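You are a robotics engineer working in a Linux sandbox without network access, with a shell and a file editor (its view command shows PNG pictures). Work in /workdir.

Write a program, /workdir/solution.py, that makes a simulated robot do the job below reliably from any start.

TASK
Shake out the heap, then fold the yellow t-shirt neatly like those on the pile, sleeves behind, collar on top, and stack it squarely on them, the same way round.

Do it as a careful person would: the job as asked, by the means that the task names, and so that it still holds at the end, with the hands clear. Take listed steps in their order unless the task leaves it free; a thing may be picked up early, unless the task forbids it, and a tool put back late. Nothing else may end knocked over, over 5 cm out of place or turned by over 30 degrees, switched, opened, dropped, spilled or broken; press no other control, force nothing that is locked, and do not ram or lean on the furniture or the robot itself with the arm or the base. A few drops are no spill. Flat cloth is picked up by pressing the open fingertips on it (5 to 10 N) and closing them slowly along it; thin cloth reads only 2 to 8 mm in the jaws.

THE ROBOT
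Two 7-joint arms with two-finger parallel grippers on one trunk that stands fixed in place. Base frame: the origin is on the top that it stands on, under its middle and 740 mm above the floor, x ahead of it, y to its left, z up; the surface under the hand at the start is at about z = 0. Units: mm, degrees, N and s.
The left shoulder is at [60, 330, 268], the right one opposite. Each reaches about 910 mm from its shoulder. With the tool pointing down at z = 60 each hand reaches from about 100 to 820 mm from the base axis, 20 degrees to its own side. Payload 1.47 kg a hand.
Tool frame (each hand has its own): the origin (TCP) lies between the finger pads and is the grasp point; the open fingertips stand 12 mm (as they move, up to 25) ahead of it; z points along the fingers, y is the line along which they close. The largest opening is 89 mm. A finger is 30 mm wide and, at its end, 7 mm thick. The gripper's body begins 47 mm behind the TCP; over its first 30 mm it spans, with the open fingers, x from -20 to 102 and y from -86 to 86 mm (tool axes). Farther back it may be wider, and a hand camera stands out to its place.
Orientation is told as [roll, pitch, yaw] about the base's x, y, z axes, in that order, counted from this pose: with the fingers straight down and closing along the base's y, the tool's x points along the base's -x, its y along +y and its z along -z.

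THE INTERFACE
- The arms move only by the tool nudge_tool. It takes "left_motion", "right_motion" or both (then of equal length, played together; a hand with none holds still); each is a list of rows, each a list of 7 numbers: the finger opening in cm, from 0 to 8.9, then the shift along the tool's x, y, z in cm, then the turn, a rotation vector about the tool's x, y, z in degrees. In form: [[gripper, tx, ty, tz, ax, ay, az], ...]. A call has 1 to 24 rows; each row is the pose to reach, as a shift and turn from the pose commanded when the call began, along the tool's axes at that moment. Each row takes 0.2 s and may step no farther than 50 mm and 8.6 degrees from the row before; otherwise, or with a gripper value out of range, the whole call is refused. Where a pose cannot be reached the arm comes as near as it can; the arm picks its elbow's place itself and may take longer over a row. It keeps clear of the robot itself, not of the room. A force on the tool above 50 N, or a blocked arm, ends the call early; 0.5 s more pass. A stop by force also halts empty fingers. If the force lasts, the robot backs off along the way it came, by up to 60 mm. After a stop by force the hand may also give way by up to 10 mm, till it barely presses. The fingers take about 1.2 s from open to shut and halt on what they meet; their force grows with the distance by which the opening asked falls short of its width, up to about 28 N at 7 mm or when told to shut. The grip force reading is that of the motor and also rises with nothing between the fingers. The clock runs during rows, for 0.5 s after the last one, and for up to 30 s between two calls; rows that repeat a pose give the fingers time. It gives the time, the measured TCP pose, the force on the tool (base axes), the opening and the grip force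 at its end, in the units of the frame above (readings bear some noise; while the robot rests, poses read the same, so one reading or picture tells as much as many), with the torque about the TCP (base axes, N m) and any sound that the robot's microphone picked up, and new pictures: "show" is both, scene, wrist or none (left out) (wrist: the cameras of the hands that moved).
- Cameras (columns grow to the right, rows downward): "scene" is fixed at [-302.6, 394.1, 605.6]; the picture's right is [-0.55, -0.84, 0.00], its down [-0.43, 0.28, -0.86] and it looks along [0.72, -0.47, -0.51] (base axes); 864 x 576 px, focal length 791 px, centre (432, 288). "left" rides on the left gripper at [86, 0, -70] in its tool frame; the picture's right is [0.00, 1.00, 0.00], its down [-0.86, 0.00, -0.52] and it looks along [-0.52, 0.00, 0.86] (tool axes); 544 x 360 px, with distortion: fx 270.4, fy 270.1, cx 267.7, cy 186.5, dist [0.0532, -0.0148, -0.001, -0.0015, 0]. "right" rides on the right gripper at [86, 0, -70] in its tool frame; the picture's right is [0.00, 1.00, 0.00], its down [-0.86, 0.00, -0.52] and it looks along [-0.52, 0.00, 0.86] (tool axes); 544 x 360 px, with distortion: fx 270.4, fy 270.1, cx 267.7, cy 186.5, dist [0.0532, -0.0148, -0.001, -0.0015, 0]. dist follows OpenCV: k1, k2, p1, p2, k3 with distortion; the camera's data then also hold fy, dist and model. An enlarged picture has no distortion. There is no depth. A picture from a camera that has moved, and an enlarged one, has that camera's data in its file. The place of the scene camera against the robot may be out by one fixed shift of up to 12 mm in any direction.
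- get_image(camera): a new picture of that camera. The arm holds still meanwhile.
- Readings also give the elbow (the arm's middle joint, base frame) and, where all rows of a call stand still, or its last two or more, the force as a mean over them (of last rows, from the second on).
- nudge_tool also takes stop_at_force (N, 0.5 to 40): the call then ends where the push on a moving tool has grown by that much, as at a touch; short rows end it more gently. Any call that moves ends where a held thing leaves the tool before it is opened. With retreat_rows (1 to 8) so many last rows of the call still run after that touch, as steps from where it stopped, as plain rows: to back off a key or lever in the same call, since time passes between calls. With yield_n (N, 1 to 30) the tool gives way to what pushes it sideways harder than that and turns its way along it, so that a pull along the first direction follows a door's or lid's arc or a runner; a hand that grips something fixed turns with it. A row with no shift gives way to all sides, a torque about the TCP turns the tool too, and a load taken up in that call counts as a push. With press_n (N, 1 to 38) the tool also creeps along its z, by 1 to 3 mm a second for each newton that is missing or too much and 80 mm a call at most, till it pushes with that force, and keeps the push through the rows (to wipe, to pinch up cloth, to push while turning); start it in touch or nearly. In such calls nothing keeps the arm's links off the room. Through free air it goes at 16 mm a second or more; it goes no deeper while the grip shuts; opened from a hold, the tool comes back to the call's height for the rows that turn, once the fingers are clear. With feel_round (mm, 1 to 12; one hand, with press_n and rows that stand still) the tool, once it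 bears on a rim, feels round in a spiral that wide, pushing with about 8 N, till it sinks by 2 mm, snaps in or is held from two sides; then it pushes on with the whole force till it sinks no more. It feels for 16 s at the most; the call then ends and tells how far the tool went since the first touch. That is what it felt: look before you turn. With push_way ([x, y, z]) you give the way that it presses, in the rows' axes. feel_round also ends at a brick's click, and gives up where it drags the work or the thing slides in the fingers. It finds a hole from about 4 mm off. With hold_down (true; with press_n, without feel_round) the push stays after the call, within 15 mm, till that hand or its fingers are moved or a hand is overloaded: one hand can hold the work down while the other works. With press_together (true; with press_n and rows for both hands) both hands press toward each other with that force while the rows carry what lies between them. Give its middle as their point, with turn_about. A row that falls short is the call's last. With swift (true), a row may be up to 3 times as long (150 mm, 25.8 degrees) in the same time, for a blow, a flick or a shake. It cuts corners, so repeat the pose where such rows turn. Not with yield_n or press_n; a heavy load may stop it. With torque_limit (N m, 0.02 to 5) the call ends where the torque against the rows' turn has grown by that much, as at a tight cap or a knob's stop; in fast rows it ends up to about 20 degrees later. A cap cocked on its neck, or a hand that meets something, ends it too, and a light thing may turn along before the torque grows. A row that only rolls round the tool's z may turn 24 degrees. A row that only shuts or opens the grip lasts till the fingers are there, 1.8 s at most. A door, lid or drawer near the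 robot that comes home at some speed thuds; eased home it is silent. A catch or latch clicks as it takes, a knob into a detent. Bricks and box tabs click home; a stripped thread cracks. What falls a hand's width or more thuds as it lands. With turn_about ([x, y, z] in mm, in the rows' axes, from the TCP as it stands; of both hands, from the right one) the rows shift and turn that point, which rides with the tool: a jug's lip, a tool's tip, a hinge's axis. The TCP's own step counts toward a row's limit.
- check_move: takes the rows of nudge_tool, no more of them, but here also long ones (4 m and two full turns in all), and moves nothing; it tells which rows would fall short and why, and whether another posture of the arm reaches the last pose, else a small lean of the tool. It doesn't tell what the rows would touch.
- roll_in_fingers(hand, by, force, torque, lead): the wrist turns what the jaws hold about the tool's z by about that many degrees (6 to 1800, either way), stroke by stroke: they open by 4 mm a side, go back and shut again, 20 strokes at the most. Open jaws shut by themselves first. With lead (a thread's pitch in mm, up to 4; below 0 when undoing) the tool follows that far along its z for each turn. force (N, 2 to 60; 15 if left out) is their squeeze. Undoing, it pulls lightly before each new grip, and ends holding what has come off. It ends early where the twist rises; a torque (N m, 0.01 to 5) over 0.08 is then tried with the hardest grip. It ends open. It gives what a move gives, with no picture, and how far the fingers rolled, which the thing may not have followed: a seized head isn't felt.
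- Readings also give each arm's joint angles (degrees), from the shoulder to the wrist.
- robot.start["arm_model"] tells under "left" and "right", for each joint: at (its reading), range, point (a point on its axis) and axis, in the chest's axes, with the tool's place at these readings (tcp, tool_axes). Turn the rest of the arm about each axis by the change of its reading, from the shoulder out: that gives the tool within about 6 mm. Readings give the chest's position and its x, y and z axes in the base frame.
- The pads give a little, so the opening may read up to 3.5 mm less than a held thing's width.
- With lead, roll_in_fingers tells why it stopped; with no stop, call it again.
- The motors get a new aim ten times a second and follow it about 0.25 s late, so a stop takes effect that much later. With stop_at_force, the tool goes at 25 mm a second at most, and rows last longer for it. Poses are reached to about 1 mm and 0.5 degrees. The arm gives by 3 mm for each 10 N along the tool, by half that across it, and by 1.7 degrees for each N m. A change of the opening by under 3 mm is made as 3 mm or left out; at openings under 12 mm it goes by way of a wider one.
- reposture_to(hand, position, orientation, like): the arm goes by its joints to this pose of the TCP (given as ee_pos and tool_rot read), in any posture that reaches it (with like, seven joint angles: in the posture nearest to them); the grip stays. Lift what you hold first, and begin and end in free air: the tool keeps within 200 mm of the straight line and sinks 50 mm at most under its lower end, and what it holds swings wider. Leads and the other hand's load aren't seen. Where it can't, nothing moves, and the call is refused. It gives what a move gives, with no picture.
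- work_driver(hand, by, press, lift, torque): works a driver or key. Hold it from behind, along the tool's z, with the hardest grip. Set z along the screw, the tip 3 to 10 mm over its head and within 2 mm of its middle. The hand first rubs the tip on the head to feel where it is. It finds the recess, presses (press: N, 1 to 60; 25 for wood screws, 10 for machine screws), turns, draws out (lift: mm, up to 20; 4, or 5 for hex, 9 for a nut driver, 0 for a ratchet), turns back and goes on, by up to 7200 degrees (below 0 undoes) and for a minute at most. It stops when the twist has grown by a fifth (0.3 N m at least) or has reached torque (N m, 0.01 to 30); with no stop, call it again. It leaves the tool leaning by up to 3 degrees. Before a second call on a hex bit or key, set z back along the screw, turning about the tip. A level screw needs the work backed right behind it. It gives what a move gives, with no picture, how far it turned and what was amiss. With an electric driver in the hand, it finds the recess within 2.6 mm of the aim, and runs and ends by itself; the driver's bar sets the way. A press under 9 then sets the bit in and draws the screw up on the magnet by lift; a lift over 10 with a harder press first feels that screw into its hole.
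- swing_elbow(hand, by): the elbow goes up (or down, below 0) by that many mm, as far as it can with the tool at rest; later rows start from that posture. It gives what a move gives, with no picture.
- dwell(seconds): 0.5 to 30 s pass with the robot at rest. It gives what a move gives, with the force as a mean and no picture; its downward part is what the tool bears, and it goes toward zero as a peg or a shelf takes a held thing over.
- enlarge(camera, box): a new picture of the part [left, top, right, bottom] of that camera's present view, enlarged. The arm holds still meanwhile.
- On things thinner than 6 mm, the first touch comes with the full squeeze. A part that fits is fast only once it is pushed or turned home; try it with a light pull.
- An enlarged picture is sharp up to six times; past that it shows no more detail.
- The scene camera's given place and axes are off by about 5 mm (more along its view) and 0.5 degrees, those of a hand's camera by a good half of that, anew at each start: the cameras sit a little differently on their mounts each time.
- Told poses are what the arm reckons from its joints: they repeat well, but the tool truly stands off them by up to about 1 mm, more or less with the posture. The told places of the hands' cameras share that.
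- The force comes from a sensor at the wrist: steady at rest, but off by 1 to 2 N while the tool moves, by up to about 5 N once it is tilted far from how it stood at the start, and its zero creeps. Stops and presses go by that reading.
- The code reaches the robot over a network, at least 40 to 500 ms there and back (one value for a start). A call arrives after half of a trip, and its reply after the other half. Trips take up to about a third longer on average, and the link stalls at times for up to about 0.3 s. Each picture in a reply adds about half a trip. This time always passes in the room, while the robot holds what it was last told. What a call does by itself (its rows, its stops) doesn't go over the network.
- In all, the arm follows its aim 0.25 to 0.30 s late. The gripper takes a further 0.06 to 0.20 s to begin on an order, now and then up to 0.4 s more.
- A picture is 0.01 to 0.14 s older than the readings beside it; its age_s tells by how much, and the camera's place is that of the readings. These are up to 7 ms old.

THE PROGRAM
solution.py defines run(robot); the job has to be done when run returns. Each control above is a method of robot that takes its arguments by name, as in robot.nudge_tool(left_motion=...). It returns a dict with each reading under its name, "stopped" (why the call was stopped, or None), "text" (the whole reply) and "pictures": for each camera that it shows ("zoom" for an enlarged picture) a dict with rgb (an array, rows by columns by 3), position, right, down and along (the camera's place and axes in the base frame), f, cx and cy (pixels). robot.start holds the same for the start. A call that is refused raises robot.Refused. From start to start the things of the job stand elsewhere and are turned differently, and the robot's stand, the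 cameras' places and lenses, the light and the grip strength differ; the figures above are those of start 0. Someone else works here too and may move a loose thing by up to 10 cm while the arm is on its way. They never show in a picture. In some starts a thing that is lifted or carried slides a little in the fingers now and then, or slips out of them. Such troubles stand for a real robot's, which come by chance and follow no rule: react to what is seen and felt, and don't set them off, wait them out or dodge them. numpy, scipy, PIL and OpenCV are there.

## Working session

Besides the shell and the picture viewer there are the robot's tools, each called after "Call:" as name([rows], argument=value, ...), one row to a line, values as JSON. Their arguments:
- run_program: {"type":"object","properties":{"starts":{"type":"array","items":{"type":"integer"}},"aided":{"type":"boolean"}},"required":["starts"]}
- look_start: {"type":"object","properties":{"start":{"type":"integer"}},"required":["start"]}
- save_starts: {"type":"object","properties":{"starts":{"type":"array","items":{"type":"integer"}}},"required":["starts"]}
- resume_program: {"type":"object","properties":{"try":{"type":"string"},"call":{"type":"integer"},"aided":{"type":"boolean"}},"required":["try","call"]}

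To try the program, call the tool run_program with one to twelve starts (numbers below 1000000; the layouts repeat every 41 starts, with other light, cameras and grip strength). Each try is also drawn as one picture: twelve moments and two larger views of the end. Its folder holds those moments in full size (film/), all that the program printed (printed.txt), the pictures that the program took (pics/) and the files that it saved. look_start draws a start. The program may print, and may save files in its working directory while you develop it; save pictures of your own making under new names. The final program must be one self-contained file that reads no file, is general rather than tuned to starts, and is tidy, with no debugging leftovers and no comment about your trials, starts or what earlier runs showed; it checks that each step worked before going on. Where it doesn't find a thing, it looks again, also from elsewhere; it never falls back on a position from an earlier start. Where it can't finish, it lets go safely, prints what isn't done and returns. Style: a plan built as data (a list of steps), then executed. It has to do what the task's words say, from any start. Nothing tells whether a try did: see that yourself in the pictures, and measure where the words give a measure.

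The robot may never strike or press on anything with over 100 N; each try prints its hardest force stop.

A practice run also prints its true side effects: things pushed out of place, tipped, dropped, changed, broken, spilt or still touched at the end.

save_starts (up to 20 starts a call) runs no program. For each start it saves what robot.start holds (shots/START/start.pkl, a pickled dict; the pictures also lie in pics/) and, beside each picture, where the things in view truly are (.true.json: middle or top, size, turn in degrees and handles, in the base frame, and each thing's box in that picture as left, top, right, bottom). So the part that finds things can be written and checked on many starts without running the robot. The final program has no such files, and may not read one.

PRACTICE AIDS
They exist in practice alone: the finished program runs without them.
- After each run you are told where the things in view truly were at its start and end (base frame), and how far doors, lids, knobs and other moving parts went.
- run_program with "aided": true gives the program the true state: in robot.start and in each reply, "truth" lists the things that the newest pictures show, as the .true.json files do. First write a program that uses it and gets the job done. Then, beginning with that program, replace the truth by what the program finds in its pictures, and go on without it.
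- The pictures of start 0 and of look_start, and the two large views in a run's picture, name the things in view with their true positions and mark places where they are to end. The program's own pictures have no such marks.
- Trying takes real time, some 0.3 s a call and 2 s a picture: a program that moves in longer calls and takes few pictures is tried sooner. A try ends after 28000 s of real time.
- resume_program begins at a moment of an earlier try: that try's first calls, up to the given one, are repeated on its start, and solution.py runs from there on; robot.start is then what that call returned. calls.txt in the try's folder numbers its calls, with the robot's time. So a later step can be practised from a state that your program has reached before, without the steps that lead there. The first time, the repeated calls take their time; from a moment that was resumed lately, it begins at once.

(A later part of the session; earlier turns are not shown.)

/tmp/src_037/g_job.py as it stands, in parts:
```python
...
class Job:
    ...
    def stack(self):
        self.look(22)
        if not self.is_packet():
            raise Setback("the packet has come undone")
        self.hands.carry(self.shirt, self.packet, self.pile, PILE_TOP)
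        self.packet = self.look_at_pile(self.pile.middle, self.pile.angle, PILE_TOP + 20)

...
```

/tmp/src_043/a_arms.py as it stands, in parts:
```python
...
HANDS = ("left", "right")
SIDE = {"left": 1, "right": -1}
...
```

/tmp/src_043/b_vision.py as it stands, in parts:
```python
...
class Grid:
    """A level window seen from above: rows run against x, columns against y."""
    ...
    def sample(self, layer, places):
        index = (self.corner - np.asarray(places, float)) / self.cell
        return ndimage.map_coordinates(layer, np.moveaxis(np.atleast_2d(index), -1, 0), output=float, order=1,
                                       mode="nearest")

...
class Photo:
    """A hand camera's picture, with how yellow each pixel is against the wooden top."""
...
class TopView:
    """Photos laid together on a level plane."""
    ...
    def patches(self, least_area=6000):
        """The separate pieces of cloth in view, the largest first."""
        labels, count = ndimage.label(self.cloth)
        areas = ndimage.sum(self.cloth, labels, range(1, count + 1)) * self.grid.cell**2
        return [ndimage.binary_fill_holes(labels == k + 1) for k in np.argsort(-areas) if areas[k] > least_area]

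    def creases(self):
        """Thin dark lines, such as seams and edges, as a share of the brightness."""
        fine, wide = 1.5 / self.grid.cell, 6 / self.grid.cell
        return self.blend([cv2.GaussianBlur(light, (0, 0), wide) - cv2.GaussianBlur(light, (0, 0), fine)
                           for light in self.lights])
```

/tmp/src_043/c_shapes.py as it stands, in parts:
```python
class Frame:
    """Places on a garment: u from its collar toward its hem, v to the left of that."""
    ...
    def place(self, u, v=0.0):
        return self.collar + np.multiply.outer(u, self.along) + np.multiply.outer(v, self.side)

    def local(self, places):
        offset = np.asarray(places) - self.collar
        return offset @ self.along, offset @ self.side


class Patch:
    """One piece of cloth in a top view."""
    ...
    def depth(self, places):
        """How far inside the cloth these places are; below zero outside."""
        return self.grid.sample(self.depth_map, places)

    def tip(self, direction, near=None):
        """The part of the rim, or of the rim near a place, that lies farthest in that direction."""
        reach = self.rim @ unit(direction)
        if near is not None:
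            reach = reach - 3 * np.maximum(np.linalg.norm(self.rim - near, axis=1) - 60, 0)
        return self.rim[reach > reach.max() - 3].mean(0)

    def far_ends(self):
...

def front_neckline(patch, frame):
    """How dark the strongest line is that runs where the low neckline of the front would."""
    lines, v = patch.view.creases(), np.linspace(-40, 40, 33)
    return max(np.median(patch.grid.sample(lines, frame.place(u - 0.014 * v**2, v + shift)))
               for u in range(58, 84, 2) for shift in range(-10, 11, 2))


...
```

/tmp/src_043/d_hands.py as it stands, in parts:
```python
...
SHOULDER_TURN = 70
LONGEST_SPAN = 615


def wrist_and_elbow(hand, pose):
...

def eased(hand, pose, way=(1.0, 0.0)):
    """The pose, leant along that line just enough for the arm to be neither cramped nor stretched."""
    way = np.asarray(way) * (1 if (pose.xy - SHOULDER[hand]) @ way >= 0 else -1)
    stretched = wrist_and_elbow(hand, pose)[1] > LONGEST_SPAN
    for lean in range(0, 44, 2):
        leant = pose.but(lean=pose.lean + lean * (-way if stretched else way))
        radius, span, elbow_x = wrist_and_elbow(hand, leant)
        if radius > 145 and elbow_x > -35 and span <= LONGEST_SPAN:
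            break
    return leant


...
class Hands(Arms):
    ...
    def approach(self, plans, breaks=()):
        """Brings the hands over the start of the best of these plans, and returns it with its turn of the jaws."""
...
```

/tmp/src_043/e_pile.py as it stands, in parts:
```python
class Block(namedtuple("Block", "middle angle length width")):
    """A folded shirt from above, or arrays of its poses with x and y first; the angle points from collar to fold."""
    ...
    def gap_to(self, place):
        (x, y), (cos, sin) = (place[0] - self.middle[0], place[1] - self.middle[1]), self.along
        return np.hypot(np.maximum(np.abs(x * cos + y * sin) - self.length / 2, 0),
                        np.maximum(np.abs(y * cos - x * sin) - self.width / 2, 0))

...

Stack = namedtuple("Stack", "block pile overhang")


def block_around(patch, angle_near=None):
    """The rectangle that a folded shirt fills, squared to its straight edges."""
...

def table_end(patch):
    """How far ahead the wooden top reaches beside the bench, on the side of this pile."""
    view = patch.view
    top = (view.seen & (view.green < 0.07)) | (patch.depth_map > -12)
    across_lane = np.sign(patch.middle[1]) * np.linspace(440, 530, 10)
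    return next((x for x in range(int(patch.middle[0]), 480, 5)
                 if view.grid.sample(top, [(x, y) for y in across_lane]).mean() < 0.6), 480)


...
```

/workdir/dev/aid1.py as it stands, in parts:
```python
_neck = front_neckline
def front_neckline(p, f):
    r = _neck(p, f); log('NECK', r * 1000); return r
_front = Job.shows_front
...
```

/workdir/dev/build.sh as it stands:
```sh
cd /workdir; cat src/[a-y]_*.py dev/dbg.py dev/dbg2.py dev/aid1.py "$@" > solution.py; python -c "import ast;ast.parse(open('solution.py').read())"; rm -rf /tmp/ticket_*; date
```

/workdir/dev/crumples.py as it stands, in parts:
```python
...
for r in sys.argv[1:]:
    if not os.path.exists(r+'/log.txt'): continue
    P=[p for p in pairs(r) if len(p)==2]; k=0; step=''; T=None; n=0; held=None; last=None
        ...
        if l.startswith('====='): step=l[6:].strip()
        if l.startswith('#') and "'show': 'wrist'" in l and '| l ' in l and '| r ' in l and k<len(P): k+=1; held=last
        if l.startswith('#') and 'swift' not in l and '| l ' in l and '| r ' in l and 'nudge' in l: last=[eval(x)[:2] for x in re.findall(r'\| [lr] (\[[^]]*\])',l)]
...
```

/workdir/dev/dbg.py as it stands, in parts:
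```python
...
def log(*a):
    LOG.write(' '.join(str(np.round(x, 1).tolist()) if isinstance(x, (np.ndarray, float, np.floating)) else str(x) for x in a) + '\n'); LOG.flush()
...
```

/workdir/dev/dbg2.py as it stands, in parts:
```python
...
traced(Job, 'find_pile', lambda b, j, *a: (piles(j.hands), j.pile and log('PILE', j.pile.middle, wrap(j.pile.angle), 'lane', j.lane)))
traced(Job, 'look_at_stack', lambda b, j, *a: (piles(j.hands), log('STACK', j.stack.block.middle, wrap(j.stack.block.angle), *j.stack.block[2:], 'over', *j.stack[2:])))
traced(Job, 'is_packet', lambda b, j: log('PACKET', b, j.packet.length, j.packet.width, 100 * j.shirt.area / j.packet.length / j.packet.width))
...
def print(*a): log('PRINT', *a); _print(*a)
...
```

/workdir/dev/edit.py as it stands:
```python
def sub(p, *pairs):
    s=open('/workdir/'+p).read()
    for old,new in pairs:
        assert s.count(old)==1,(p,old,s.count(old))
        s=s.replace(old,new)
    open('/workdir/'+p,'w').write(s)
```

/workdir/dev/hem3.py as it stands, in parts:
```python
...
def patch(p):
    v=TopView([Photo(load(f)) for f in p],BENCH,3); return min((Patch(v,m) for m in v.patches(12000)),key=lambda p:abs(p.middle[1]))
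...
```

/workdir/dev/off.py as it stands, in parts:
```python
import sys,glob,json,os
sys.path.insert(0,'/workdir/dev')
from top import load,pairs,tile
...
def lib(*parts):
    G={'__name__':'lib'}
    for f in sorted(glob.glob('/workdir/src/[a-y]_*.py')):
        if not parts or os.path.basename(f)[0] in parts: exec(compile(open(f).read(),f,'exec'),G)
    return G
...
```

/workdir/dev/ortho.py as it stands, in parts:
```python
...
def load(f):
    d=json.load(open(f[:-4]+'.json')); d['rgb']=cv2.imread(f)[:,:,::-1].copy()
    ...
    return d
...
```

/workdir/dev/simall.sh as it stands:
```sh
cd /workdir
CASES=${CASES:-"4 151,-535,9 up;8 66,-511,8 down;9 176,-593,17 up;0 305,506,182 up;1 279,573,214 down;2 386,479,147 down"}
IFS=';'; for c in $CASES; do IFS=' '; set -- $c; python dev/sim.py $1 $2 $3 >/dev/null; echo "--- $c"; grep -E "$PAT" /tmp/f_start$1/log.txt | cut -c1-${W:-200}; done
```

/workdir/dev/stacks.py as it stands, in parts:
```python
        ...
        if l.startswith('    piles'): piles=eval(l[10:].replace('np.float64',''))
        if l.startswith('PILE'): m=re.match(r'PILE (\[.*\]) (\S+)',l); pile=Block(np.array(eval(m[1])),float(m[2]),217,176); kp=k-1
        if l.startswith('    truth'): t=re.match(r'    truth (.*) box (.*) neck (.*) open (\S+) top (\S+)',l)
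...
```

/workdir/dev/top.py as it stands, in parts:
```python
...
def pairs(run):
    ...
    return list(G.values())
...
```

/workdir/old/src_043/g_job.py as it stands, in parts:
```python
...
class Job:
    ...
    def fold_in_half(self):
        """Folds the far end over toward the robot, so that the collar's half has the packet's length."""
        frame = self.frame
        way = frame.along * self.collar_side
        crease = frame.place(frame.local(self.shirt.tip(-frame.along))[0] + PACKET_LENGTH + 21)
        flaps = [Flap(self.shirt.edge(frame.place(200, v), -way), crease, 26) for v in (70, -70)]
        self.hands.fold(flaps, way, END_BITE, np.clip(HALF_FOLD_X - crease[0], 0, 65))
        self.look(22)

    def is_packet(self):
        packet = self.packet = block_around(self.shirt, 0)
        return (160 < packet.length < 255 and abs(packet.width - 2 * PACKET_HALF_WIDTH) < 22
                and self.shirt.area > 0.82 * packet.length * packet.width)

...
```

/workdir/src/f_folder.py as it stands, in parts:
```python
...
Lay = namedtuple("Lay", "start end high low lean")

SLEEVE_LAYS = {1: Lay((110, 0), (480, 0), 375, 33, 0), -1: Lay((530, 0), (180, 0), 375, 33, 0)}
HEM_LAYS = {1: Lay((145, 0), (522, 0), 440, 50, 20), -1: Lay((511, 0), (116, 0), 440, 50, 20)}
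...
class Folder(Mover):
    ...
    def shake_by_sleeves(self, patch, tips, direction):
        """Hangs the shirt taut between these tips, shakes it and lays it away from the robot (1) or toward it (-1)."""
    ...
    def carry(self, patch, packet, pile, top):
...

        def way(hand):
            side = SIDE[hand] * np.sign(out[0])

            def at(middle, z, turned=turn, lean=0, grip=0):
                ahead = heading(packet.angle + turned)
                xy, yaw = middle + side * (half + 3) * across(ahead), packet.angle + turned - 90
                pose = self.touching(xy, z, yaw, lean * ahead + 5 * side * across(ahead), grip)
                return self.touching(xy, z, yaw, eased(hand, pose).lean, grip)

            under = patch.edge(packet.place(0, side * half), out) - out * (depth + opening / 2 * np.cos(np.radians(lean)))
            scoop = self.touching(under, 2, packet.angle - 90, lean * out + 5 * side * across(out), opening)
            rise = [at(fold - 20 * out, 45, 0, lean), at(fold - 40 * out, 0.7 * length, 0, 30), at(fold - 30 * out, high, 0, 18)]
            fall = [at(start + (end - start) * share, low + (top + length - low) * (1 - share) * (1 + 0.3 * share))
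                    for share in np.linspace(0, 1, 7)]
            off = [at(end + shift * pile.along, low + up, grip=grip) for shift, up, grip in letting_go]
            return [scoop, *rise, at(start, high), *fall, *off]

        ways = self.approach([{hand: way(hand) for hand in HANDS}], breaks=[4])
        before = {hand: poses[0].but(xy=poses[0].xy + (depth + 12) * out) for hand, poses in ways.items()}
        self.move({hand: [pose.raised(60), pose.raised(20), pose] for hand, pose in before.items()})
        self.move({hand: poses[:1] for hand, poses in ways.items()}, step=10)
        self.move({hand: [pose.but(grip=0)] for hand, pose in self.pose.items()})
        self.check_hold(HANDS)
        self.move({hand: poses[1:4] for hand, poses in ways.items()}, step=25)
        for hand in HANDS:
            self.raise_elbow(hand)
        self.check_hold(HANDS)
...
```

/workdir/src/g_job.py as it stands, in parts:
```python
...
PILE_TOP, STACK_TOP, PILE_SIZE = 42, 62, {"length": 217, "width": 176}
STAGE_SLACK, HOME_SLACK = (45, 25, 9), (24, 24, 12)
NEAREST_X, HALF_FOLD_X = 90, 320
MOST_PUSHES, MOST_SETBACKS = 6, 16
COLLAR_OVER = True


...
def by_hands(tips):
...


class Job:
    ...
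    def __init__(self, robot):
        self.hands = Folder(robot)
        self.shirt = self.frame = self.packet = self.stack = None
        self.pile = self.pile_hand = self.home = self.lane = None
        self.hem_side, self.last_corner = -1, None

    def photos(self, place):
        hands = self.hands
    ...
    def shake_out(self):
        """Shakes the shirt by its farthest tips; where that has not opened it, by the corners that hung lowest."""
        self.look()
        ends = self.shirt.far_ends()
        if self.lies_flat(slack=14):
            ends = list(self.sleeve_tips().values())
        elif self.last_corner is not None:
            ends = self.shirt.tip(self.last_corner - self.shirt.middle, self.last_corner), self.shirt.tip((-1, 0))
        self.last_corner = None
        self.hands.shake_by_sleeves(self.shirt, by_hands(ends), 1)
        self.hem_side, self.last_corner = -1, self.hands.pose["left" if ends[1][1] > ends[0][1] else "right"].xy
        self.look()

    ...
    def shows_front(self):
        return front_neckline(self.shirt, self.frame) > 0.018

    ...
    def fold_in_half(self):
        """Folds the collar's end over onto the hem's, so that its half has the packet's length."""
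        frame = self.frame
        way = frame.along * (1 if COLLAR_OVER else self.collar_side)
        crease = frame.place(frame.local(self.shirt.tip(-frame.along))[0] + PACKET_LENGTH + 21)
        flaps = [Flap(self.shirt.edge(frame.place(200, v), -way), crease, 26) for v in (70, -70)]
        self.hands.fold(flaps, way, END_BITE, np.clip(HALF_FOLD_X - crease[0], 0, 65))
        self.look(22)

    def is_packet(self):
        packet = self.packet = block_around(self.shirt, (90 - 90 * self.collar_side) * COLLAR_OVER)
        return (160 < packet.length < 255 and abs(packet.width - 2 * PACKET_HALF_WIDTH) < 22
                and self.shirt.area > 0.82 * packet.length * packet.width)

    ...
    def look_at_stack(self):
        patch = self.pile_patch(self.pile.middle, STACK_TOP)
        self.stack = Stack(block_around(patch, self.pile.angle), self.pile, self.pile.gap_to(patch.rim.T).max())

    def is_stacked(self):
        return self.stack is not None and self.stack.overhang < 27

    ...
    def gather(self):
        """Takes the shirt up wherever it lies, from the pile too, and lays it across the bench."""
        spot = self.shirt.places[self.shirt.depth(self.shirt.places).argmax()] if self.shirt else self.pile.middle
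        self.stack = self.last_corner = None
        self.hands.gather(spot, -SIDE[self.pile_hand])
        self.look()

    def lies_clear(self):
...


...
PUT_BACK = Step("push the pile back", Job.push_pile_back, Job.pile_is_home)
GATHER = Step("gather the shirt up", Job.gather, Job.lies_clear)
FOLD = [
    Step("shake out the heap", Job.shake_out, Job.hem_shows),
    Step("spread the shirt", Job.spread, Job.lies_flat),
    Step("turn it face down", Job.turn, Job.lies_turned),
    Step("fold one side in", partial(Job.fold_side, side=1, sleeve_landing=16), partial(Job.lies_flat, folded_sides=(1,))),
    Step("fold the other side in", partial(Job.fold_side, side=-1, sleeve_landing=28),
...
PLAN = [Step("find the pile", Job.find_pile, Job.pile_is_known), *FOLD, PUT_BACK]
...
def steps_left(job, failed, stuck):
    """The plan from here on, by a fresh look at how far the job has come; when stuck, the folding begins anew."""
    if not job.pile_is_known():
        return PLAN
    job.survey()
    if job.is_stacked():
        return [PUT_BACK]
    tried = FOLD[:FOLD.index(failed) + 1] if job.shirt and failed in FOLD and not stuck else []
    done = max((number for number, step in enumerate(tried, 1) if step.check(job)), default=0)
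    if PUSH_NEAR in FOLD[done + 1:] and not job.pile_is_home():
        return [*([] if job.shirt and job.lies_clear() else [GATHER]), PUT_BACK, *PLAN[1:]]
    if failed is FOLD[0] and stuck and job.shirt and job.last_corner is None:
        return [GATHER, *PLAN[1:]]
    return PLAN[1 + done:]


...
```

View /workdir/pics/a.jpg

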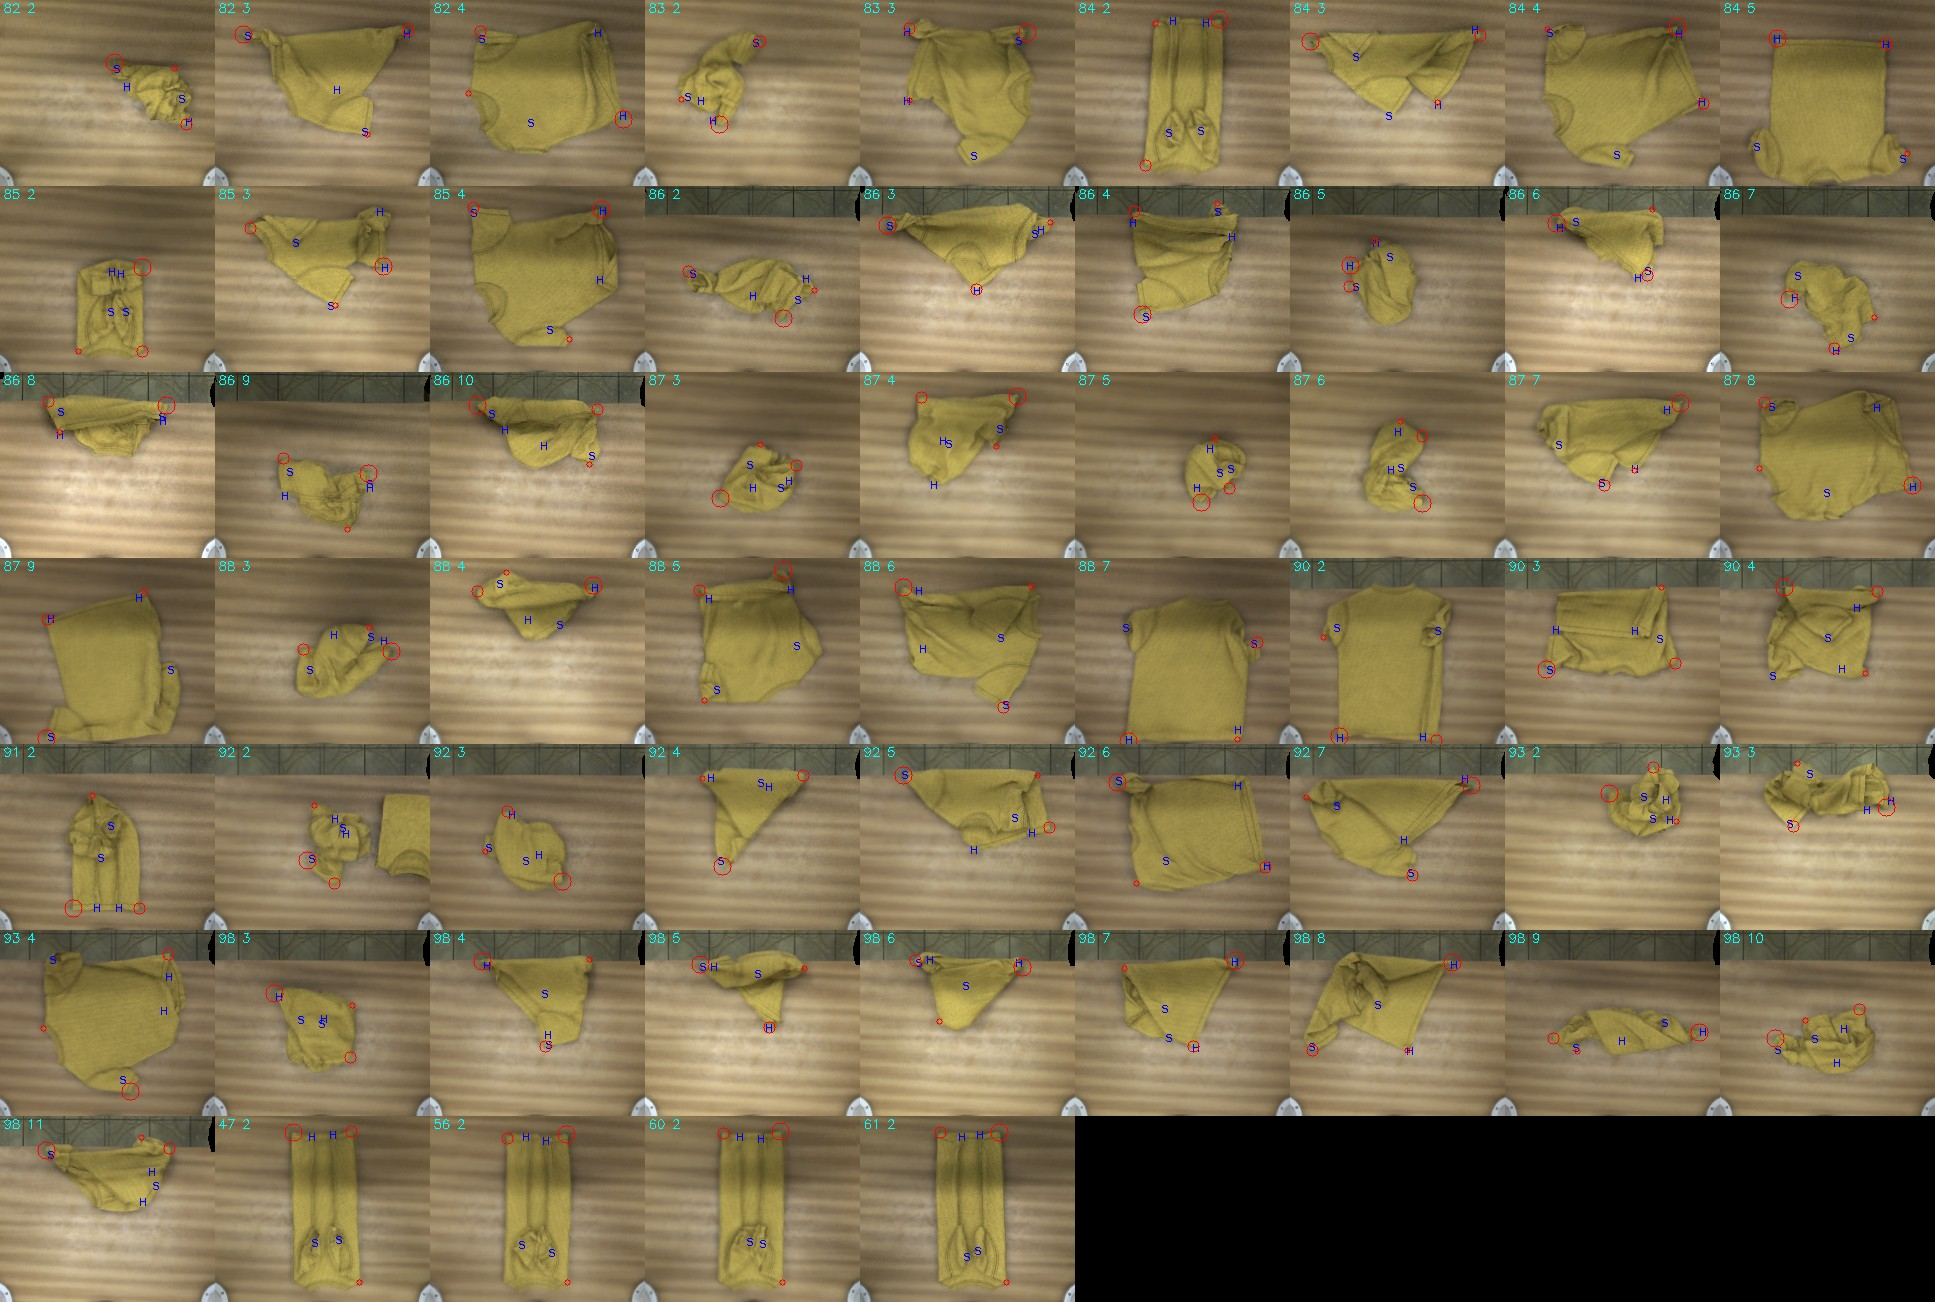

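```bash
cd /workdir && cat dev/edit.py && cat > /tmp/e.py <<'EOF'
from edit import sub
sub('src/b_vision.py',
('''    def creases(self):
        """Thin dark lines, such as seams and edges, as a share of the brightness."""
        fine, wide = 1.5 / self.grid.cell, 6 / self.grid.cell
''','''    def creases(self, width=1.5):
        """Dark lines of about that width, such as seams and edges, as a share of the brightness."""
        fine, wide = width / self.grid.cell, 4 * width / self.grid.cell
'''),
('''        return self.rim[reach > reach.max() - 3].mean(0)
''','''        cap = self.rim[reach > reach.max() - 3]
        return cap[np.linalg.norm(cap - cap.mean(0), axis=1).argmin()]
'''))
sub('src/c_shapes.py',
('''def front_neckline(patch, frame):
    """How dark the strongest line is that runs where the low neckline of the front would."""
    lines, v = patch.view.creases(), np.linspace(-40, 40, 33)
    return max(np.median(patch.grid.sample(lines, frame.place(u - 0.014 * v**2, v + shift)))
               for u in range(58, 84, 2) for shift in range(-10, 11, 2))
''','''def front_neckline(patch, frame, depths, stray):
    """The darkest line that curves like the low neckline of the front: its darkness and its lowest point's u and v."""
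    lines, v = patch.view.creases(), np.linspace(-40, 40, 33)
    return max((np.median(patch.grid.sample(lines, frame.place(u - 0.014 * v**2, v + shift))), u, shift)
               for u in range(*depths, 2) for shift in range(-stray, stray + 1, 2))
'''))
sub('src/d_hands.py',
('def eased(hand, pose, way=(1.0, 0.0)):','def eased(hand, pose, way=(1.0, 0.0), elbow_bound=ELBOW_BOUND):'),
('elbow_x > -35','elbow_x > elbow_bound'),
('LONGEST_SPAN = 615\n','LONGEST_SPAN = 615\nELBOW_BOUND = -35\n'))
sub('src/e_pile.py',
('''Stack = namedtuple("Stack", "block pile overhang")
''','''Stack = namedtuple("Stack", "block pile flaw")
'''),
('''def table_end(patch):''','''def stack_flaw(patch, pile):
    """The worst of the top shirt's overhang, its collar's offset and its wrinkles, as a share of what is allowed."""
    frame = Frame(pile.middle, pile.angle)
    darkness, u, v = front_neckline(patch, frame, (-82, -10), 50)
    body = (patch.depth(patch.places) > 20) & (frame.local(patch.places)[0] > u + 18)
    wrinkles = np.percentile(np.abs(patch.view.creases(3)[patch.mask][body]), 98) if body.any() else 1
    return max(pile.gap_to(patch.rim.T).max() / 23, abs(u + 58) / 23, abs(v) / 21, 2 - darkness / 0.03, wrinkles / 0.085)


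def table_end(patch):'''))
sub('src/f_folder.py',
('1: Lay((110, 0), (480, 0), 375, 33, 0)','1: Lay((110, 0), (450, 0), 375, 33, 0)'),
('''        def way(hand):
            side = SIDE[hand] * np.sign(out[0])
''','''        def way(hand, elbow_bound):
            side = SIDE[hand]
'''),
('eased(hand, pose).lean, grip)','eased(hand, pose, elbow_bound=elbow_bound).lean, grip)'),
('''        ways = self.approach([{hand: way(hand) for hand in HANDS}], breaks=[4])
''','''        plans = [{hand: way(hand, bound) for hand in HANDS} for bound in (ELBOW_BOUND - 45, ELBOW_BOUND)]
        ways = self.approach(plans, breaks=[4])
'''))
sub('src/g_job.py',
('MOST_PUSHES, MOST_SETBACKS = 6, 16\nCOLLAR_OVER = True\n','MOST_PUSHES, MOST_SETBACKS = 6, 20\n'),
('''        self.hem_side, self.last_corner = -1, None

    def photos''','''        self.hem_side, self.last_corner, self.broken_shakes, self.flaw_allowed = -1, None, 0, 1.0

    def photos'''),
('''        self.last_corner = None
        self.hands.shake_by_sleeves(self.shirt, by_hands(ends), 1)
        self.hem_side, self.last_corner = -1, self.hands.pose["left" if ends[1][1] > ends[0][1] else "right"].xy
''','''        self.last_corner, self.broken_shakes = None, self.broken_shakes + 1
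        self.hands.shake_by_sleeves(self.shirt, by_hands(ends), 1)
        self.last_corner = self.hands.pose["left" if ends[1][1] > ends[0][1] else "right"].xy
        self.hem_side, self.broken_shakes = -1, 0
'''),
('front_neckline(self.shirt, self.frame) > 0.018','front_neckline(self.shirt, self.frame, (58, 84), 10)[0] > 0.018'),
('''"""Folds the collar's end over onto the hem's, so that its half has the packet's length."""''','''"""Folds the far end over onto the near one, so that the collar's half has the packet's length."""'''),
('frame.along * (1 if COLLAR_OVER else self.collar_side)','frame.along * self.collar_side'),
('block_around(self.shirt, (90 - 90 * self.collar_side) * COLLAR_OVER)','block_around(self.shirt, 0)'),
('self.pile, self.pile.gap_to(patch.rim.T).max())','self.pile, stack_flaw(patch, self.pile))'),
('self.stack.overhang < 27','self.stack.flaw < self.flaw_allowed'),
('''        self.stack = self.last_corner = None
''','''        self.flaw_allowed += 0.15 * (self.stack is not None)
        self.stack, self.last_corner, self.broken_shakes = None, None, 0
'''),
('    if failed is FOLD[0] and stuck and job.shirt and job.last_corner is None:','    if job.shirt and job.broken_shakes > 1:'))
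sub('dev/aid1.py',('''def front_neckline(p, f):
    r = _neck(p, f); log('NECK', r * 1000); return r''','''def front_neckline(*a):
    r = _neck(*a); log('NECK', r[0] * 1000, *r[1:]); return r'''))
sub('dev/dbg2.py',("'over', *j.stack[2:])","'over', 100 * j.stack[2])"))
EOF
PYTHONPATH=dev python /tmp/e.py && cat > /tmp/s.py <<'EOF'
import sys,re; sys.path.insert(0,'/workdir/dev')
from off import *
G=lib(); G.pop('__name__'); globals().update(G)
for r in sys.argv[1:]:
    P=[p for p in pairs(r) if len(p)==1]; k=0
    for l in open(r+'/log.txt'):
        if l.startswith('#') and "'show': 'wrist'" in l and not('| l ' in l and '| r ' in l): k+=1
        if l.startswith('PILE'): m=re.match(r'PILE (\[.*\]) (\S+)',l); pile=Block(np.array(eval(m[1])),float(m[2]),217,176); kp=k-1
        if l.startswith('STACK'):
            def patch_of(k,z):
                v=TopView([Photo(load(P[k][0]))],Grid(pile.middle[0]+np.array([-170,170]),pile.middle[1]+np.array([-150,150]),1.5),z)
                return Patch(v,v.patches(15000)[0])
            p=patch_of(k-1,62); fr=Frame(pile.middle,pile.angle); d,u,v=front_neckline(p,fr,(-82,-10),50)
            body = (p.depth(p.places) > 20) & (fr.local(p.places)[0] > u + 18)
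            print(r[5:].ljust(13),'flaw %.2f'%stack_flaw(p,pile),'neck %.3f %d %d'%(d,u,v),'wr %.3f'%np.percentile(np.abs(p.view.creases(3)[p.mask][body]), 98),'| bare pile %.2f'%stack_flaw(patch_of(kp,62),pile),front_neckline(patch_of(kp,62),fr,(-82,-10),50)[1:])
EOF
python /tmp/s.py runs/04[1234]_*
```

```text
def sub(p, *pairs):
    s=open('/workdir/'+p).read()
    for old,new in pairs:
        assert s.count(old)==1,(p,old,s.count(old))
        s=s.replace(old,new)
    open('/workdir/'+p,'w').write(s)Traceback (most recent call last):
  File "/tmp/e.py", line 2, in <module>
    sub('src/b_vision.py',
    ~~~^^^^^^^^^^^^^^^^^^^
    ('''    def creases(self):
    ^^^^^^^^^^^^^^^^^^^^^^^^^^
    ...<8 lines>...
            return cap[np.linalg.norm(cap - cap.mean(0), axis=1).argmin()]
            ^^^^^^^^^^^^^^^^^^^^^^^^^^^^^^^^^^^^^^^^^^^^^^^^^^^^^^^^^^^^^^
    '''))
    ^^^^^
  File "/workdir/dev/edit.py", line 4, in sub
    assert s.count(old)==1,(p,old,s.count(old))
           ^^^^^^^^^^^^^^^
AssertionError: ('src/b_vision.py', '        return self.rim[reach > reach.max() - 3].mean(0)\n', 0)
python3.13: can't open file '/tmp/s.py': [Errno 2] No such file or directory
```

```bash
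cd /workdir && python - <<'EOF'
s=open('/tmp/e.py').read()
s=s.replace("""as a share of the brightness.\"\"\"
        fine, wide = width / self.grid.cell, 4 * width / self.grid.cell
'''),
('''        return self.rim""","""as a share of the brightness.\"\"\"
        fine, wide = width / self.grid.cell, 4 * width / self.grid.cell
'''))
sub('src/c_shapes.py' if 'def tip' in open('src/c_shapes.py').read() else 'src/b_vision.py',
('''        return self.rim""")
open('/tmp/e.py','w').write(s)
EOF
PYTHONPATH=dev python /tmp/e.py; cat > /tmp/s.py <<'EOF'
import sys,re; sys.path.insert(0,'/workdir/dev')
from off import *
G=lib(); G.pop('__name__'); globals().update(G)
for r in sys.argv[1:]:
    P=[p for p in pairs(r) if len(p)==1]; k=0
    for l in open(r+'/log.txt'):
        if l.startswith('#') and "'show': 'wrist'" in l and not('| l ' in l and '| r ' in l): k+=1
        if l.startswith('PILE'): m=re.match(r'PILE (\[.*\]) (\S+)',l); pile=Block(np.array(eval(m[1])),float(m[2]),217,176); kp=k-1
        if l.startswith('STACK'):
            def patch_of(k,z):
                v=TopView([Photo(load(P[k][0]))],Grid(pile.middle[0]+np.array([-170,170]),pile.middle[1]+np.array([-150,150]),1.5),z)
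                return Patch(v,v.patches(15000)[0])
            p=patch_of(k-1,62); fr=Frame(pile.middle,pile.angle); d,u,v=front_neckline(p,fr,(-82,-10),50)
            body = (p.depth(p.places) > 20) & (fr.local(p.places)[0] > u + 18)
            print(r[5:].ljust(13),'flaw %.2f'%stack_flaw(p,pile),'neck %.3f %d %d'%(d,u,v),'wr %.3f'%np.percentile(np.abs(p.view.creases(3)[p.mask][body]), 98),'| bare pile %.2f'%stack_flaw(patch_of(kp,62),pile),front_neckline(patch_of(kp,62),fr,(-82,-10),50)[1:])
EOF
python /tmp/s.py runs/04[1234]_*
```

```text
041_start0    flaw 0.86 neck 0.061 -48 -18 wr 0.054 | bare pile 0.87 (-38, -2)
041_start11   flaw 0.96 neck 0.063 -36 10 wr 0.028 | bare pile 0.96 (-36, -2)
041_start16   flaw 0.52 neck 0.074 -46 8 wr 0.043 | bare pile 0.87 (-38, -2)
041_start18   flaw 1.04 neck 0.065 -34 -2 wr 0.039 | bare pile 0.87 (-38, -2)
041_start19   flaw 0.73 neck 0.102 -54 -4 wr 0.062 | bare pile 0.87 (-38, 0)
041_start2    flaw 1.36 neck 0.099 -46 4 wr 0.116 | bare pile 0.87 (-38, -2)
041_start22   flaw 1.24 neck 0.057 -56 12 wr 0.105 | bare pile 0.87 (-38, -2)
041_start27   flaw 0.78 neck 0.065 -40 10 wr 0.037 | bare pile 0.96 (-36, 0)
041_start5    flaw 1.05 neck 0.067 -50 22 wr 0.049 | bare pile 0.87 (-38, 0)
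041_start6    flaw 0.70 neck 0.066 -46 -14 wr 0.060 | bare pile 0.87 (-38, -2)
041_start8    flaw 1.13 neck 0.064 -32 12 wr 0.062 | bare pile 0.87 (-38, 0)
042_start41   flaw 0.81 neck 0.065 -48 0 wr 0.040 | bare pile 0.87 (-38, -2)
042_start43   flaw 1.05 neck 0.067 -50 -22 wr 0.038 | bare pile 0.87 (-38, 0)
042_start44   flaw 0.95 neck 0.063 -48 -20 wr 0.040 | bare pile 0.87 (-38, -2)
042_start45   flaw 0.49 neck 0.061 -48 2 wr 0.041 | bare pile 0.87 (-38, 0)
042_start46   flaw 0.87 neck 0.059 -38 -2 wr 0.039 | bare pile 0.87 (-38, -2)
042_start48   flaw 0.87 neck 0.053 -38 -16 wr 0.034 | bare pile 0.78 (-40, -2)
042_start50   flaw 0.48 neck 0.059 -56 10 wr 0.028 | bare pile 0.87 (-38, -2)
042_start54   flaw 0.75 neck 0.055 -48 -2 wr 0.031 | bare pile 0.87 (-38, -2)
042_start58   flaw 0.67 neck 0.057 -52 6 wr 0.045 | bare pile 0.87 (-38, -2)
042_start63   flaw 0.62 neck 0.060 -62 0 wr 0.029 | bare pile 0.87 (-38, -2)
042_start65   flaw 1.74 neck 0.068 -18 14 wr 0.043 | bare pile 0.96 (-36, -2)
042_start70   flaw 0.67 neck 0.065 -62 0 wr 0.027 | bare pile 0.96 (-36, 0)
043_start82   flaw 0.54 neck 0.063 -58 -6 wr 0.028 | bare pile 0.87 (-38, -2)
043_start83   flaw 0.78 neck 0.058 -48 -8 wr 0.066 | bare pile 0.87 (-38, -4)
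043_start84   flaw 2.10 neck 0.056 -46 -44 wr 0.122 | bare pile 0.87 (-38, -2)
043_start85   flaw 0.76 neck 0.063 -58 16 wr 0.040 | bare pile 0.96 (-36, -2)
043_start87   flaw 0.67 neck 0.048 -70 -14 wr 0.055 | bare pile 0.87 (-38, 0)
043_start88   flaw 2.38 neck 0.030 -70 50 wr 0.150 | bare pile 0.87 (-38, -2)
043_start88   flaw 1.05 neck 0.050 -50 22 wr 0.046 | bare pile 0.87 (-38, 0)
043_start90   flaw 0.60 neck 0.058 -52 0 wr 0.051 | bare pile 0.78 (-40, -2)
043_start91   flaw 0.64 neck 0.062 -64 6 wr 0.039 | bare pile 0.87 (-38, 0)
043_start92   flaw 0.82 neck 0.061 -50 6 wr 0.030 | bare pile 0.87 (-38, 0)
043_start93   flaw 0.52 neck 0.067 -58 2 wr 0.031 | bare pile 1.04 (-34, 0)
043_start98   flaw 1.70 neck 0.009 -20 12 wr 0.102 | bare pile 0.87 (-38, 0)
044_start125  flaw 0.62 neck 0.073 -60 -6 wr 0.032 | bare pile 0.87 (-38, -2)
044_start48   flaw 0.75 neck 0.049 -48 -8 wr 0.033 | bare pile 0.87 (-38, -2)
044_start53   flaw 0.84 neck 0.064 -66 0 wr 0.030 | bare pile 0.87 (-38, -2)
044_start65   flaw 0.86 neck 0.069 -40 18 wr 0.041 | bare pile 0.87 (-38, -2)
044_start84   flaw 1.14 neck 0.063 -70 -24 wr 0.028 | bare pile 0.87 (-38, -2)
```

```bash
cd /workdir && sed -i "s/front_neckline(patch_of(kp,62),fr,(-82,-10),50)\[1:\])/round(p.area),round(patch_of(kp,62).area),round(patch_of(kp,42).area))/" /tmp/s.py && python /tmp/s.py runs/04[1234]_* | awk '{print $1,$(NF-2),$(NF-1),$NF}' | sort -k2 -n | column -c 200
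```

```text
bash: column: command not found
```

```bash
cd /workdir && python /tmp/s.py runs/04[1234]_* | awk '{print $1,$(NF-2),$(NF-1),$NF}' | sort -k2 -n | paste - - - -
```

```text
041_start22 35055 31745 34695	041_start6 36655 31255 34146	041_start5 36770 32062 35035	041_start18 36886 31140 34040
041_start0 37377 32440 35361	041_start19 37978 32438 35548	041_start8 38088 32391 35415	041_start2 38131 32650 35719
041_start27 38511 31446 34423	042_start46 38542 32119 35048	043_start90 39006 32524 35539	042_start58 39143 30740 33628
041_start11 39218 33131 36214	043_start83 39226 32486 35530	042_start45 39557 31799 34718	042_start50 39820 31442 34353
043_start88 39888 31331 34211	042_start65 39944 32292 35338	043_start98 40088 31462 34441	042_start48 40196 32654 35696
043_start84 40550 32060 35021	044_start65 40610 32324 35323	044_start48 40617 32638 35690	043_start87 40810 31111 34000
043_start93 40838 32162 35111	044_start84 40840 31959 34924	043_start82 40943 32402 35431	042_start43 41002 31660 34578
042_start54 41105 32479 35487	043_start85 41152 32787 35876	041_start16 41249 31986 34970	042_start41 41630 32411 35388
043_start92 41888 31462 34418	042_start44 42282 32879 35917	043_start91 42574 31669 34661	044_start125 42610 32002 34931
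042_start70 43142 31698 34610	043_start88 43227 31700 34605	044_start53 43272 31905 34886	042_start63 44210 32267 35273
```

```bash
cd /workdir && cat > /tmp/e.py <<'EOF'
from edit import sub
sub('src/e_pile.py',('abs(u + 58) / 23','abs(u + 52) / 22'))
sub('src/g_job.py',
('''        self.stack = Stack(block_around(patch, self.pile.angle), self.pile, stack_flaw(patch, self.pile))
''','''        stack = Stack(block_around(patch, self.pile.angle), self.pile, stack_flaw(patch, self.pile))
        self.stack = None if patch.area < BARE_PILE_AREA and stack.flaw < 1 else stack
'''),
('STAGE_SLACK, HOME_SLACK =','BARE_PILE_AREA = 35000\nSTAGE_SLACK, HOME_SLACK ='),
('''        return [*([] if job.shirt and job.lies_clear() else [GATHER]), PUT_BACK, *PLAN[1:]]
''','''        in_the_way = not job.lies_clear() if job.shirt else job.stack
        return [*([GATHER] if in_the_way else []), PUT_BACK, *PLAN[1:]]
'''))
sub('dev/dbg2.py',("log('STACK', j.stack","j.stack and log('STACK', j.stack"))
EOF
PYTHONPATH=dev python /tmp/e.py; cat dev/sim.py; cat > dev/v4.py <<'EOF'
MOST_SETBACKS = 2
EOF
time PAT='why|PRINT|FAILED|Error|END|LEFT|STACK' bash dev/simall.sh 2>&1 | head -60
```

```text
# sim.py START "x,y,angle" up|down : the whole plan on the kinematic stand-in, with drawn shapes for the shirt
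import sys,os,glob,time; sys.path.insert(0,'/workdir/dev')
from fake import *
st=int(sys.argv[1]); x,y,a=eval(sys.argv[2]); S=NS(up=sys.argv[3]=='up',poly=None)
os.makedirs(f'/tmp/f_start{st}',exist_ok=True); os.chdir(f'/tmp/f_start{st}'); open('log.txt','w')
G={'__name__':'sol'}; Fake.G=G
for f in sorted(glob.glob('/workdir/src/[a-y]_*.py')): exec(compile(open(f).read(),f,'exec'),G)
Job,Folder,Frame,Patch,Block,heading=(G[k] for k in 'Job Folder Frame Patch Block heading'.split())
S.pile=Block(np.array([x,y],float),a,215,174)
HALF=[(2,0),(0,58),(36,143),(135,205),(190,180),(185,161),(425,161)]
def shirt(F,folded=()):
    sides=[[(u,s*v) for u,v in ([(2,0),(0,58),(14,92),(425,92)] if s in folded else HALF)] for s in (1,-1)]
    S.F=F; S.folded=folded; return F.place(*np.array(sides[0]+sides[1][::-1],float).T)
def box(x0,x1,y0,y1): return np.array([(x0,y0),(x1,y0),(x1,y1),(x0,y1)],float)
S.poly=Frame((230,40 if y>0 else -10),30).place(*np.array([(-115,0),(-50,75),(50,75),(115,0),(50,-75),(-50,-75)],float).T)
def after(name,f):
    o=getattr(Folder,name)
    def g(s,*a,**k): r=o(s,*a,**k); f(r,*a,**k); return r
    setattr(Folder,name,g)
def sl(r,p,tips,d):
    S.poly=box(215,505,-160,160) if d>0 else box(155,440,-160,160)
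    if hasattr(S,'F'): S.up=False
after('shake_by_sleeves',sl)
after('shake_by_hem',lambda r,p,d,**k:setattr(S,'poly',shirt(Frame((500,0),180) if d<0 else Frame((135,0),0))))
after('drag',lambda r,*a:setattr(S,'poly',shirt(Frame((95,0),0))))
def tq(r,p,tips):
    a,b=sorted(r.values(),key=lambda p:p[0]); s=-np.sign(a[1]); S.poly=np.array([a+[-24,-10*s],b+[24,-10*s],b+[-10,200*s],a+[10,200*s]])
after('turn_by_sleeves',tq)
def fo(r,fl,way,bite,draw=0):
    c=fl[0].crease-draw*way+13*way
    if abs(way[1])>.7: S.poly=shirt(S.F,S.folded+(int(np.sign(-way@S.F.side)),))
    else: S.poly=box(c[0]-200,c[0],-92,92) if way[0]<0 else box(c[0],c[0]+200,-92,92)
after('fold',fo)
after('push',lambda r,*a:r and setattr(S,'pile',r._replace(length=215,width=174)))
class View:
    def __init__(s,photos,grid,z=3): s.grid=grid; s.photos=photos; s.cloth=np.ones(grid.x.shape,bool)
    def patches(s,least):
        b=S.pile; ms=[s.grid.fill(S.poly),s.grid.fill(b.place(np.array([-1,1,1,-1])*b.length/2,np.array([-1,-1,1,1])*b.width/2))]
        ms=[m&s.cloth for m in ms]
        return [m for m in ms if m.sum()*s.grid.cell**2>least]
G['table_end']=lambda p:480 if y>0 else 330
def ca(r,*a): S.poly=box(900,901,0,1)
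after('carry',ca)
G['TopView']=View; G['Photo']=lambda p:p
G['collar_lines']=lambda p,b:[3,1] if abs(G['wrap'](b.angle-S.pile.angle))<90 else [1,3]
Job.shows_front=lambda j:S.up
for f in ('dbg','dbg2',*os.environ.get('X','').split()): exec(compile(open(f'/workdir/dev/{f}.py').read(),f,'exec'),G)
if 'PILE' in os.environ:
    G['PLAN'][:]=[s for s in G['PLAN'] if 'pile' in s.name]; Job.is_packet=lambda j:True; G['MOST_SETBACKS']=1
    G['PLAN'].insert(2,G['Step']('stack',lambda j:(ca(0),j.look_at_stack()),lambda j:True))
G['Spy'].shirt=lambda s:None
G['run'](Fake(st,[pairs('/workdir/runs/011_start4')[1]]))
Traceback (most recent call last):
  File "/workdir/dev/sim.py", line 52, in <module>
    G['run'](Fake(st,[pairs('/workdir/runs/011_start4')[1]]))
    ~~~~~~~~^^^^^^^^^^^^^^^^^^^^^^^^^^^^^^^^^^^^^^^^^^^^^^^^^
  File "dbg2", line 29, in run
  File "/workdir/src/g_job.py", line 296, in run
    if attempt(job, steps[0]):
       ~~~~~~~^^^^^^^^^^^^^^^
  File "dbg2", line 24, in attempt
  File "/workdir/src/g_job.py", line 266, in attempt
    step.action(job)
    ~~~~~~~~~~~^^^^^
  File "/workdir/src/g_job.py", line 206, in stack_packet
    self.look_at_stack()
    ~~~~~~~~~~~~~~~~~~^^
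  File "dbg2", line 9, in g
  File "/workdir/src/g_job.py", line 210, in look_at_stack
    stack = Stack(block_around(patch, self.pile.angle), self.pile, stack_flaw(patch, self.pile))
                                                                   ~~~~~~~~~~^^^^^^^^^^^^^^^^^^
  File "/workdir/src/e_pile.py", line 69, in stack_flaw
    darkness, u, v = front_neckline(patch, frame, (-82, -10), 50)
                     ~~~~~~~~~~~~~~^^^^^^^^^^^^^^^^^^^^^^^^^^^^^^
  File "/workdir/src/c_shapes.py", line 103, in front_neckline
    lines, v = patch.view.creases(), np.linspace(-40, 40, 33)
               ^^^^^^^^^^^^^^^^^^
AttributeError: 'View' object has no attribute 'creases'
--- 4 151,-535,9 up
AttributeError: 'View' object has no attribute 'creases'
Traceback (most recent call last):
  File "/workdir/dev/sim.py", line 52, in <module>
    G['run'](Fake(st,[pairs('/workdir/runs/011_start4')[1]]))
    ~~~~~~~~^^^^^^^^^^^^^^^^^^^^^^^^^^^^^^^^^^^^^^^^^^^^^^^^^
  File "dbg2", line 29, in run
  File "/workdir/src/g_job.py", line 296, in run
    if attempt(job, steps[0]):
       ~~~~~~~^^^^^^^^^^^^^^^
  File "dbg2", line 24, in attempt
  File "/workdir/src/g_job.py", line 266, in attempt
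    step.action(job)
    ~~~~~~~~~~~^^^^^
  File "/workdir/src/g_job.py", line 206, in stack_packet
    self.look_at_stack()
    ~~~~~~~~~~~~~~~~~~^^
  File "dbg2", line 9, in g
  File "/workdir/src/g_job.py", line 210, in look_at_stack
    stack = Stack(block_around(patch, self.pile.angle), self.pile, stack_flaw(patch, self.pile))
                                                                   ~~~~~~~~~~^^^^^^^^^^^^^^^^^^
  File "/workdir/src/e_pile.py", line 69, in stack_flaw
    darkness, u, v = front_neckline(patch, frame, (-82, -10), 50)
                     ~~~~~~~~~~~~~~^^^^^^^^^^^^^^^^^^^^^^^^^^^^^^
  File "/workdir/src/c_shapes.py", line 103, in front_neckline
    lines, v = patch.view.creases(), np.linspace(-40, 40, 33)
               ^^^^^^^^^^^^^^^^^^
AttributeError: 'View' object has no attribute 'creases'
--- 8 66,-511,8 down
AttributeError: 'View' object has no attribute 'creases'
Traceback (most recent call last):
  File "/workdir/dev/sim.py", line 52, in <module>
    G['run'](Fake(st,[pairs('/workdir/runs/011_start4')[1]]))
    ~~~~~~~~^^^^^^^^^^^^^^^^^^^^^^^^^^^^^^^^^^^^^^^^^^^^^^^^^
real	0m33.313s
user	0m33.509s
sys	0m0.281s
```

```bash
cd /workdir && sed -i "s/^G\['table_end'\]=/G['stack_flaw']=lambda p,b:0.5\nG['table_end']=/; s/box(215,505,-160,160)/box(180,475,-160,160)/" dev/sim.py && time PAT='why|PRINT|FAILED|Error|END|LEFT' bash dev/simall.sh 2>&1 | head -60; awk '/===== stack/,/CHECK stack/' /tmp/f_start0/log.txt | cut -c1-260
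```

```text
--- 4 151,-535,9 up
    why [(0, 'arms', 8, [5, 0, 0], [[357, 50, 277, 0, 12, 0, 89], [207, -40, 269, -97, 12, 0, 89]])]
END
--- 8 66,-511,8 down
END
--- 9 176,-593,17 up
    why [(0, 'arms', 8, [5, 0, 0], [[357, 50, 277, 0, 12, 0, 89], [207, -40, 269, -97, 12, 0, 89]])]
END
--- 0 305,506,182 up
END
--- 1 279,573,214 down
END
--- 2 386,479,147 down
END
===== stack the shirt
#117 [4s t=201.5] nudge {'show': 'wrist', 'swift': True}  | l [330, 110, 440] [0, 26, 0] F[0.0, 0.0, 0.0] w89.0 e94 j17,-3,12,84,15,121,-147 | r [330, -110, 440] [0, 26, 0] F[0.0, 0.0, 0.0] w89.0 e100 j73,-3,-42,84,13,120,-144
#118 [4s t=201.5] repos {'like': [71, -3, -40, 84, 13, 120, -144]}  | l [330, 110, 440] [0, 26, 0] F[0.0, 0.0, 0.0] w89.0 e99 j71,-3,-40,84,13,120,-144
LOOK [226.2, 0.0] 37084
BLOCK [226.2, 0.0] 0.0 199.5 184.0
PACKET True 199.5 184.0 101.0
    rooms [6, 6, 6, 6, -30, 15, 18, 13, 6, 6, 6, 6, 6, 6, 6, 6, -30, 32] 1.4s
#120 [5s t=207.0] nudge {'swift': True}  | l [303, 70, 127] [-45, -5, -88] F[0.0, 0.0, 0.0] w50.0 e168 j33,15,-2,120,26,85,108 | r [303, -70, 127] [45, -5, 88] F[0.0, 0.0, 0.0] w50.0 e167 j34,15,-4,120,26,85,108
#121 [5s t=208.3] nudge   | l [337, 70, 42] [-45, -5, -88] F[0.0, 0.0, 0.0] w50.0 e224 j32,30,-3,114,26,77,103 | r [337, -70, 42] [45, -5, 88] F[0.0, 0.0, 0.0] w50.0 e222 j33,30,-4,114,27,78,103
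#122 [5s t=209.8] nudge   | l [303, 70, 42] [-45, -5, -88] F[0.0, 0.0, 0.0] w50.0 e206 j33,25,-2,121,27,74,103 | r [303, -70, 42] [45, -5, 88] F[0.0, 0.0, 0.0] w50.0 e205 j34,25,-3,121,28,74,103
#123 [5s t=210.7] nudge   | l [303, 70, 42] [-45, -5, -88] F[0.0, 0.0, 0.0] w4 e206 j33,25,-2,121,27,74,103 | r [303, -70, 42] [45, -5, 88] F[0.0, 0.0, 0.0] w4 e205 j34,25,-3,121,28,74,103
#124 [5s t=214.0] nudge   | l [303, 73, 320] [-18, -5, -89] F[0.0, 0.0, 0.0] w4 e37 j37,-16,0,118,15,90,125 | r [303, -73, 320] [18, -5, 89] F[0.0, 0.0, 0.0] w4 e38 j38,-16,-2,118,14,90,125
#125 [5s t=218.3] nudge   | l [500, 327, 319] [0, -5, -87] F[0.0, 0.0, 0.0] w4 e72 j22,-9,-22,111,2,77,92 | r [500, 181, 320] [-18, -4, 94] F[0.0, 0.0, 0.0] w4 e179 j50,29,5,67,-14,69,144
#126 [5s t=222.6] nudge   | l [273, 315, 84] [-16, -4, -86] F[0.0, 0.0, 0.0] w4 e-11 j19,-25,-21,164,-4,55,97 | r [274, 169, 83] [0, -5, 93] F[0.0, 0.0, 0.0] w4 e143 j54,22,13,115,-4,39,156
#127 [5s t=225.9] nudge   | l [251, 313, 192] [-30, -3, -86] F[0.0, 0.0, 0.0] w36.0 e-25 j20,-29,-19,148,-1,89,99 | r [247, 167, 183] [0, -5, 93] F[0.0, 0.0, 0.0] w36.0 e111 j55,11,14,112,-1,52,157
#129 [5s t=230.4] nudge {'swift': True}  | r [400, -300, 400] [-4, 9, -25] F[0.0, 0.0, 0.0] w89.0 e48 j58,-23,-41,103,-11,104,-136
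#130 [5s t=230.4] repos {'like': [6, -1, 0, 89, 8, 119, -162]}  | l [398, 258, 400] [0, 28, 10] F[0.0, 0.0, 0.0] w36.0 e108 j6,-1,0,89,8,119,-162
#131 [5s t=231.3] nudge {'show': 'wrist'}  | l [398, 258, 400] [0, 28, 10] F[0.0, 0.0, 0.0] w89.0 e108 j6,-1,0,89,8,119,-162
BLOCK [355.1, 250.2] 183.0 217.7 174.9
    piles [([350.0, 562.0, 31.0], 165.0), ([359.0, 562.0, 10.0], 163.0)]
STACK [355.1, 250.2] -177.0 217.7 174.9 over 50.0
CHECK stack the shirt ok
real	0m57.510s
user	0m57.984s
sys	0m0.617s
```

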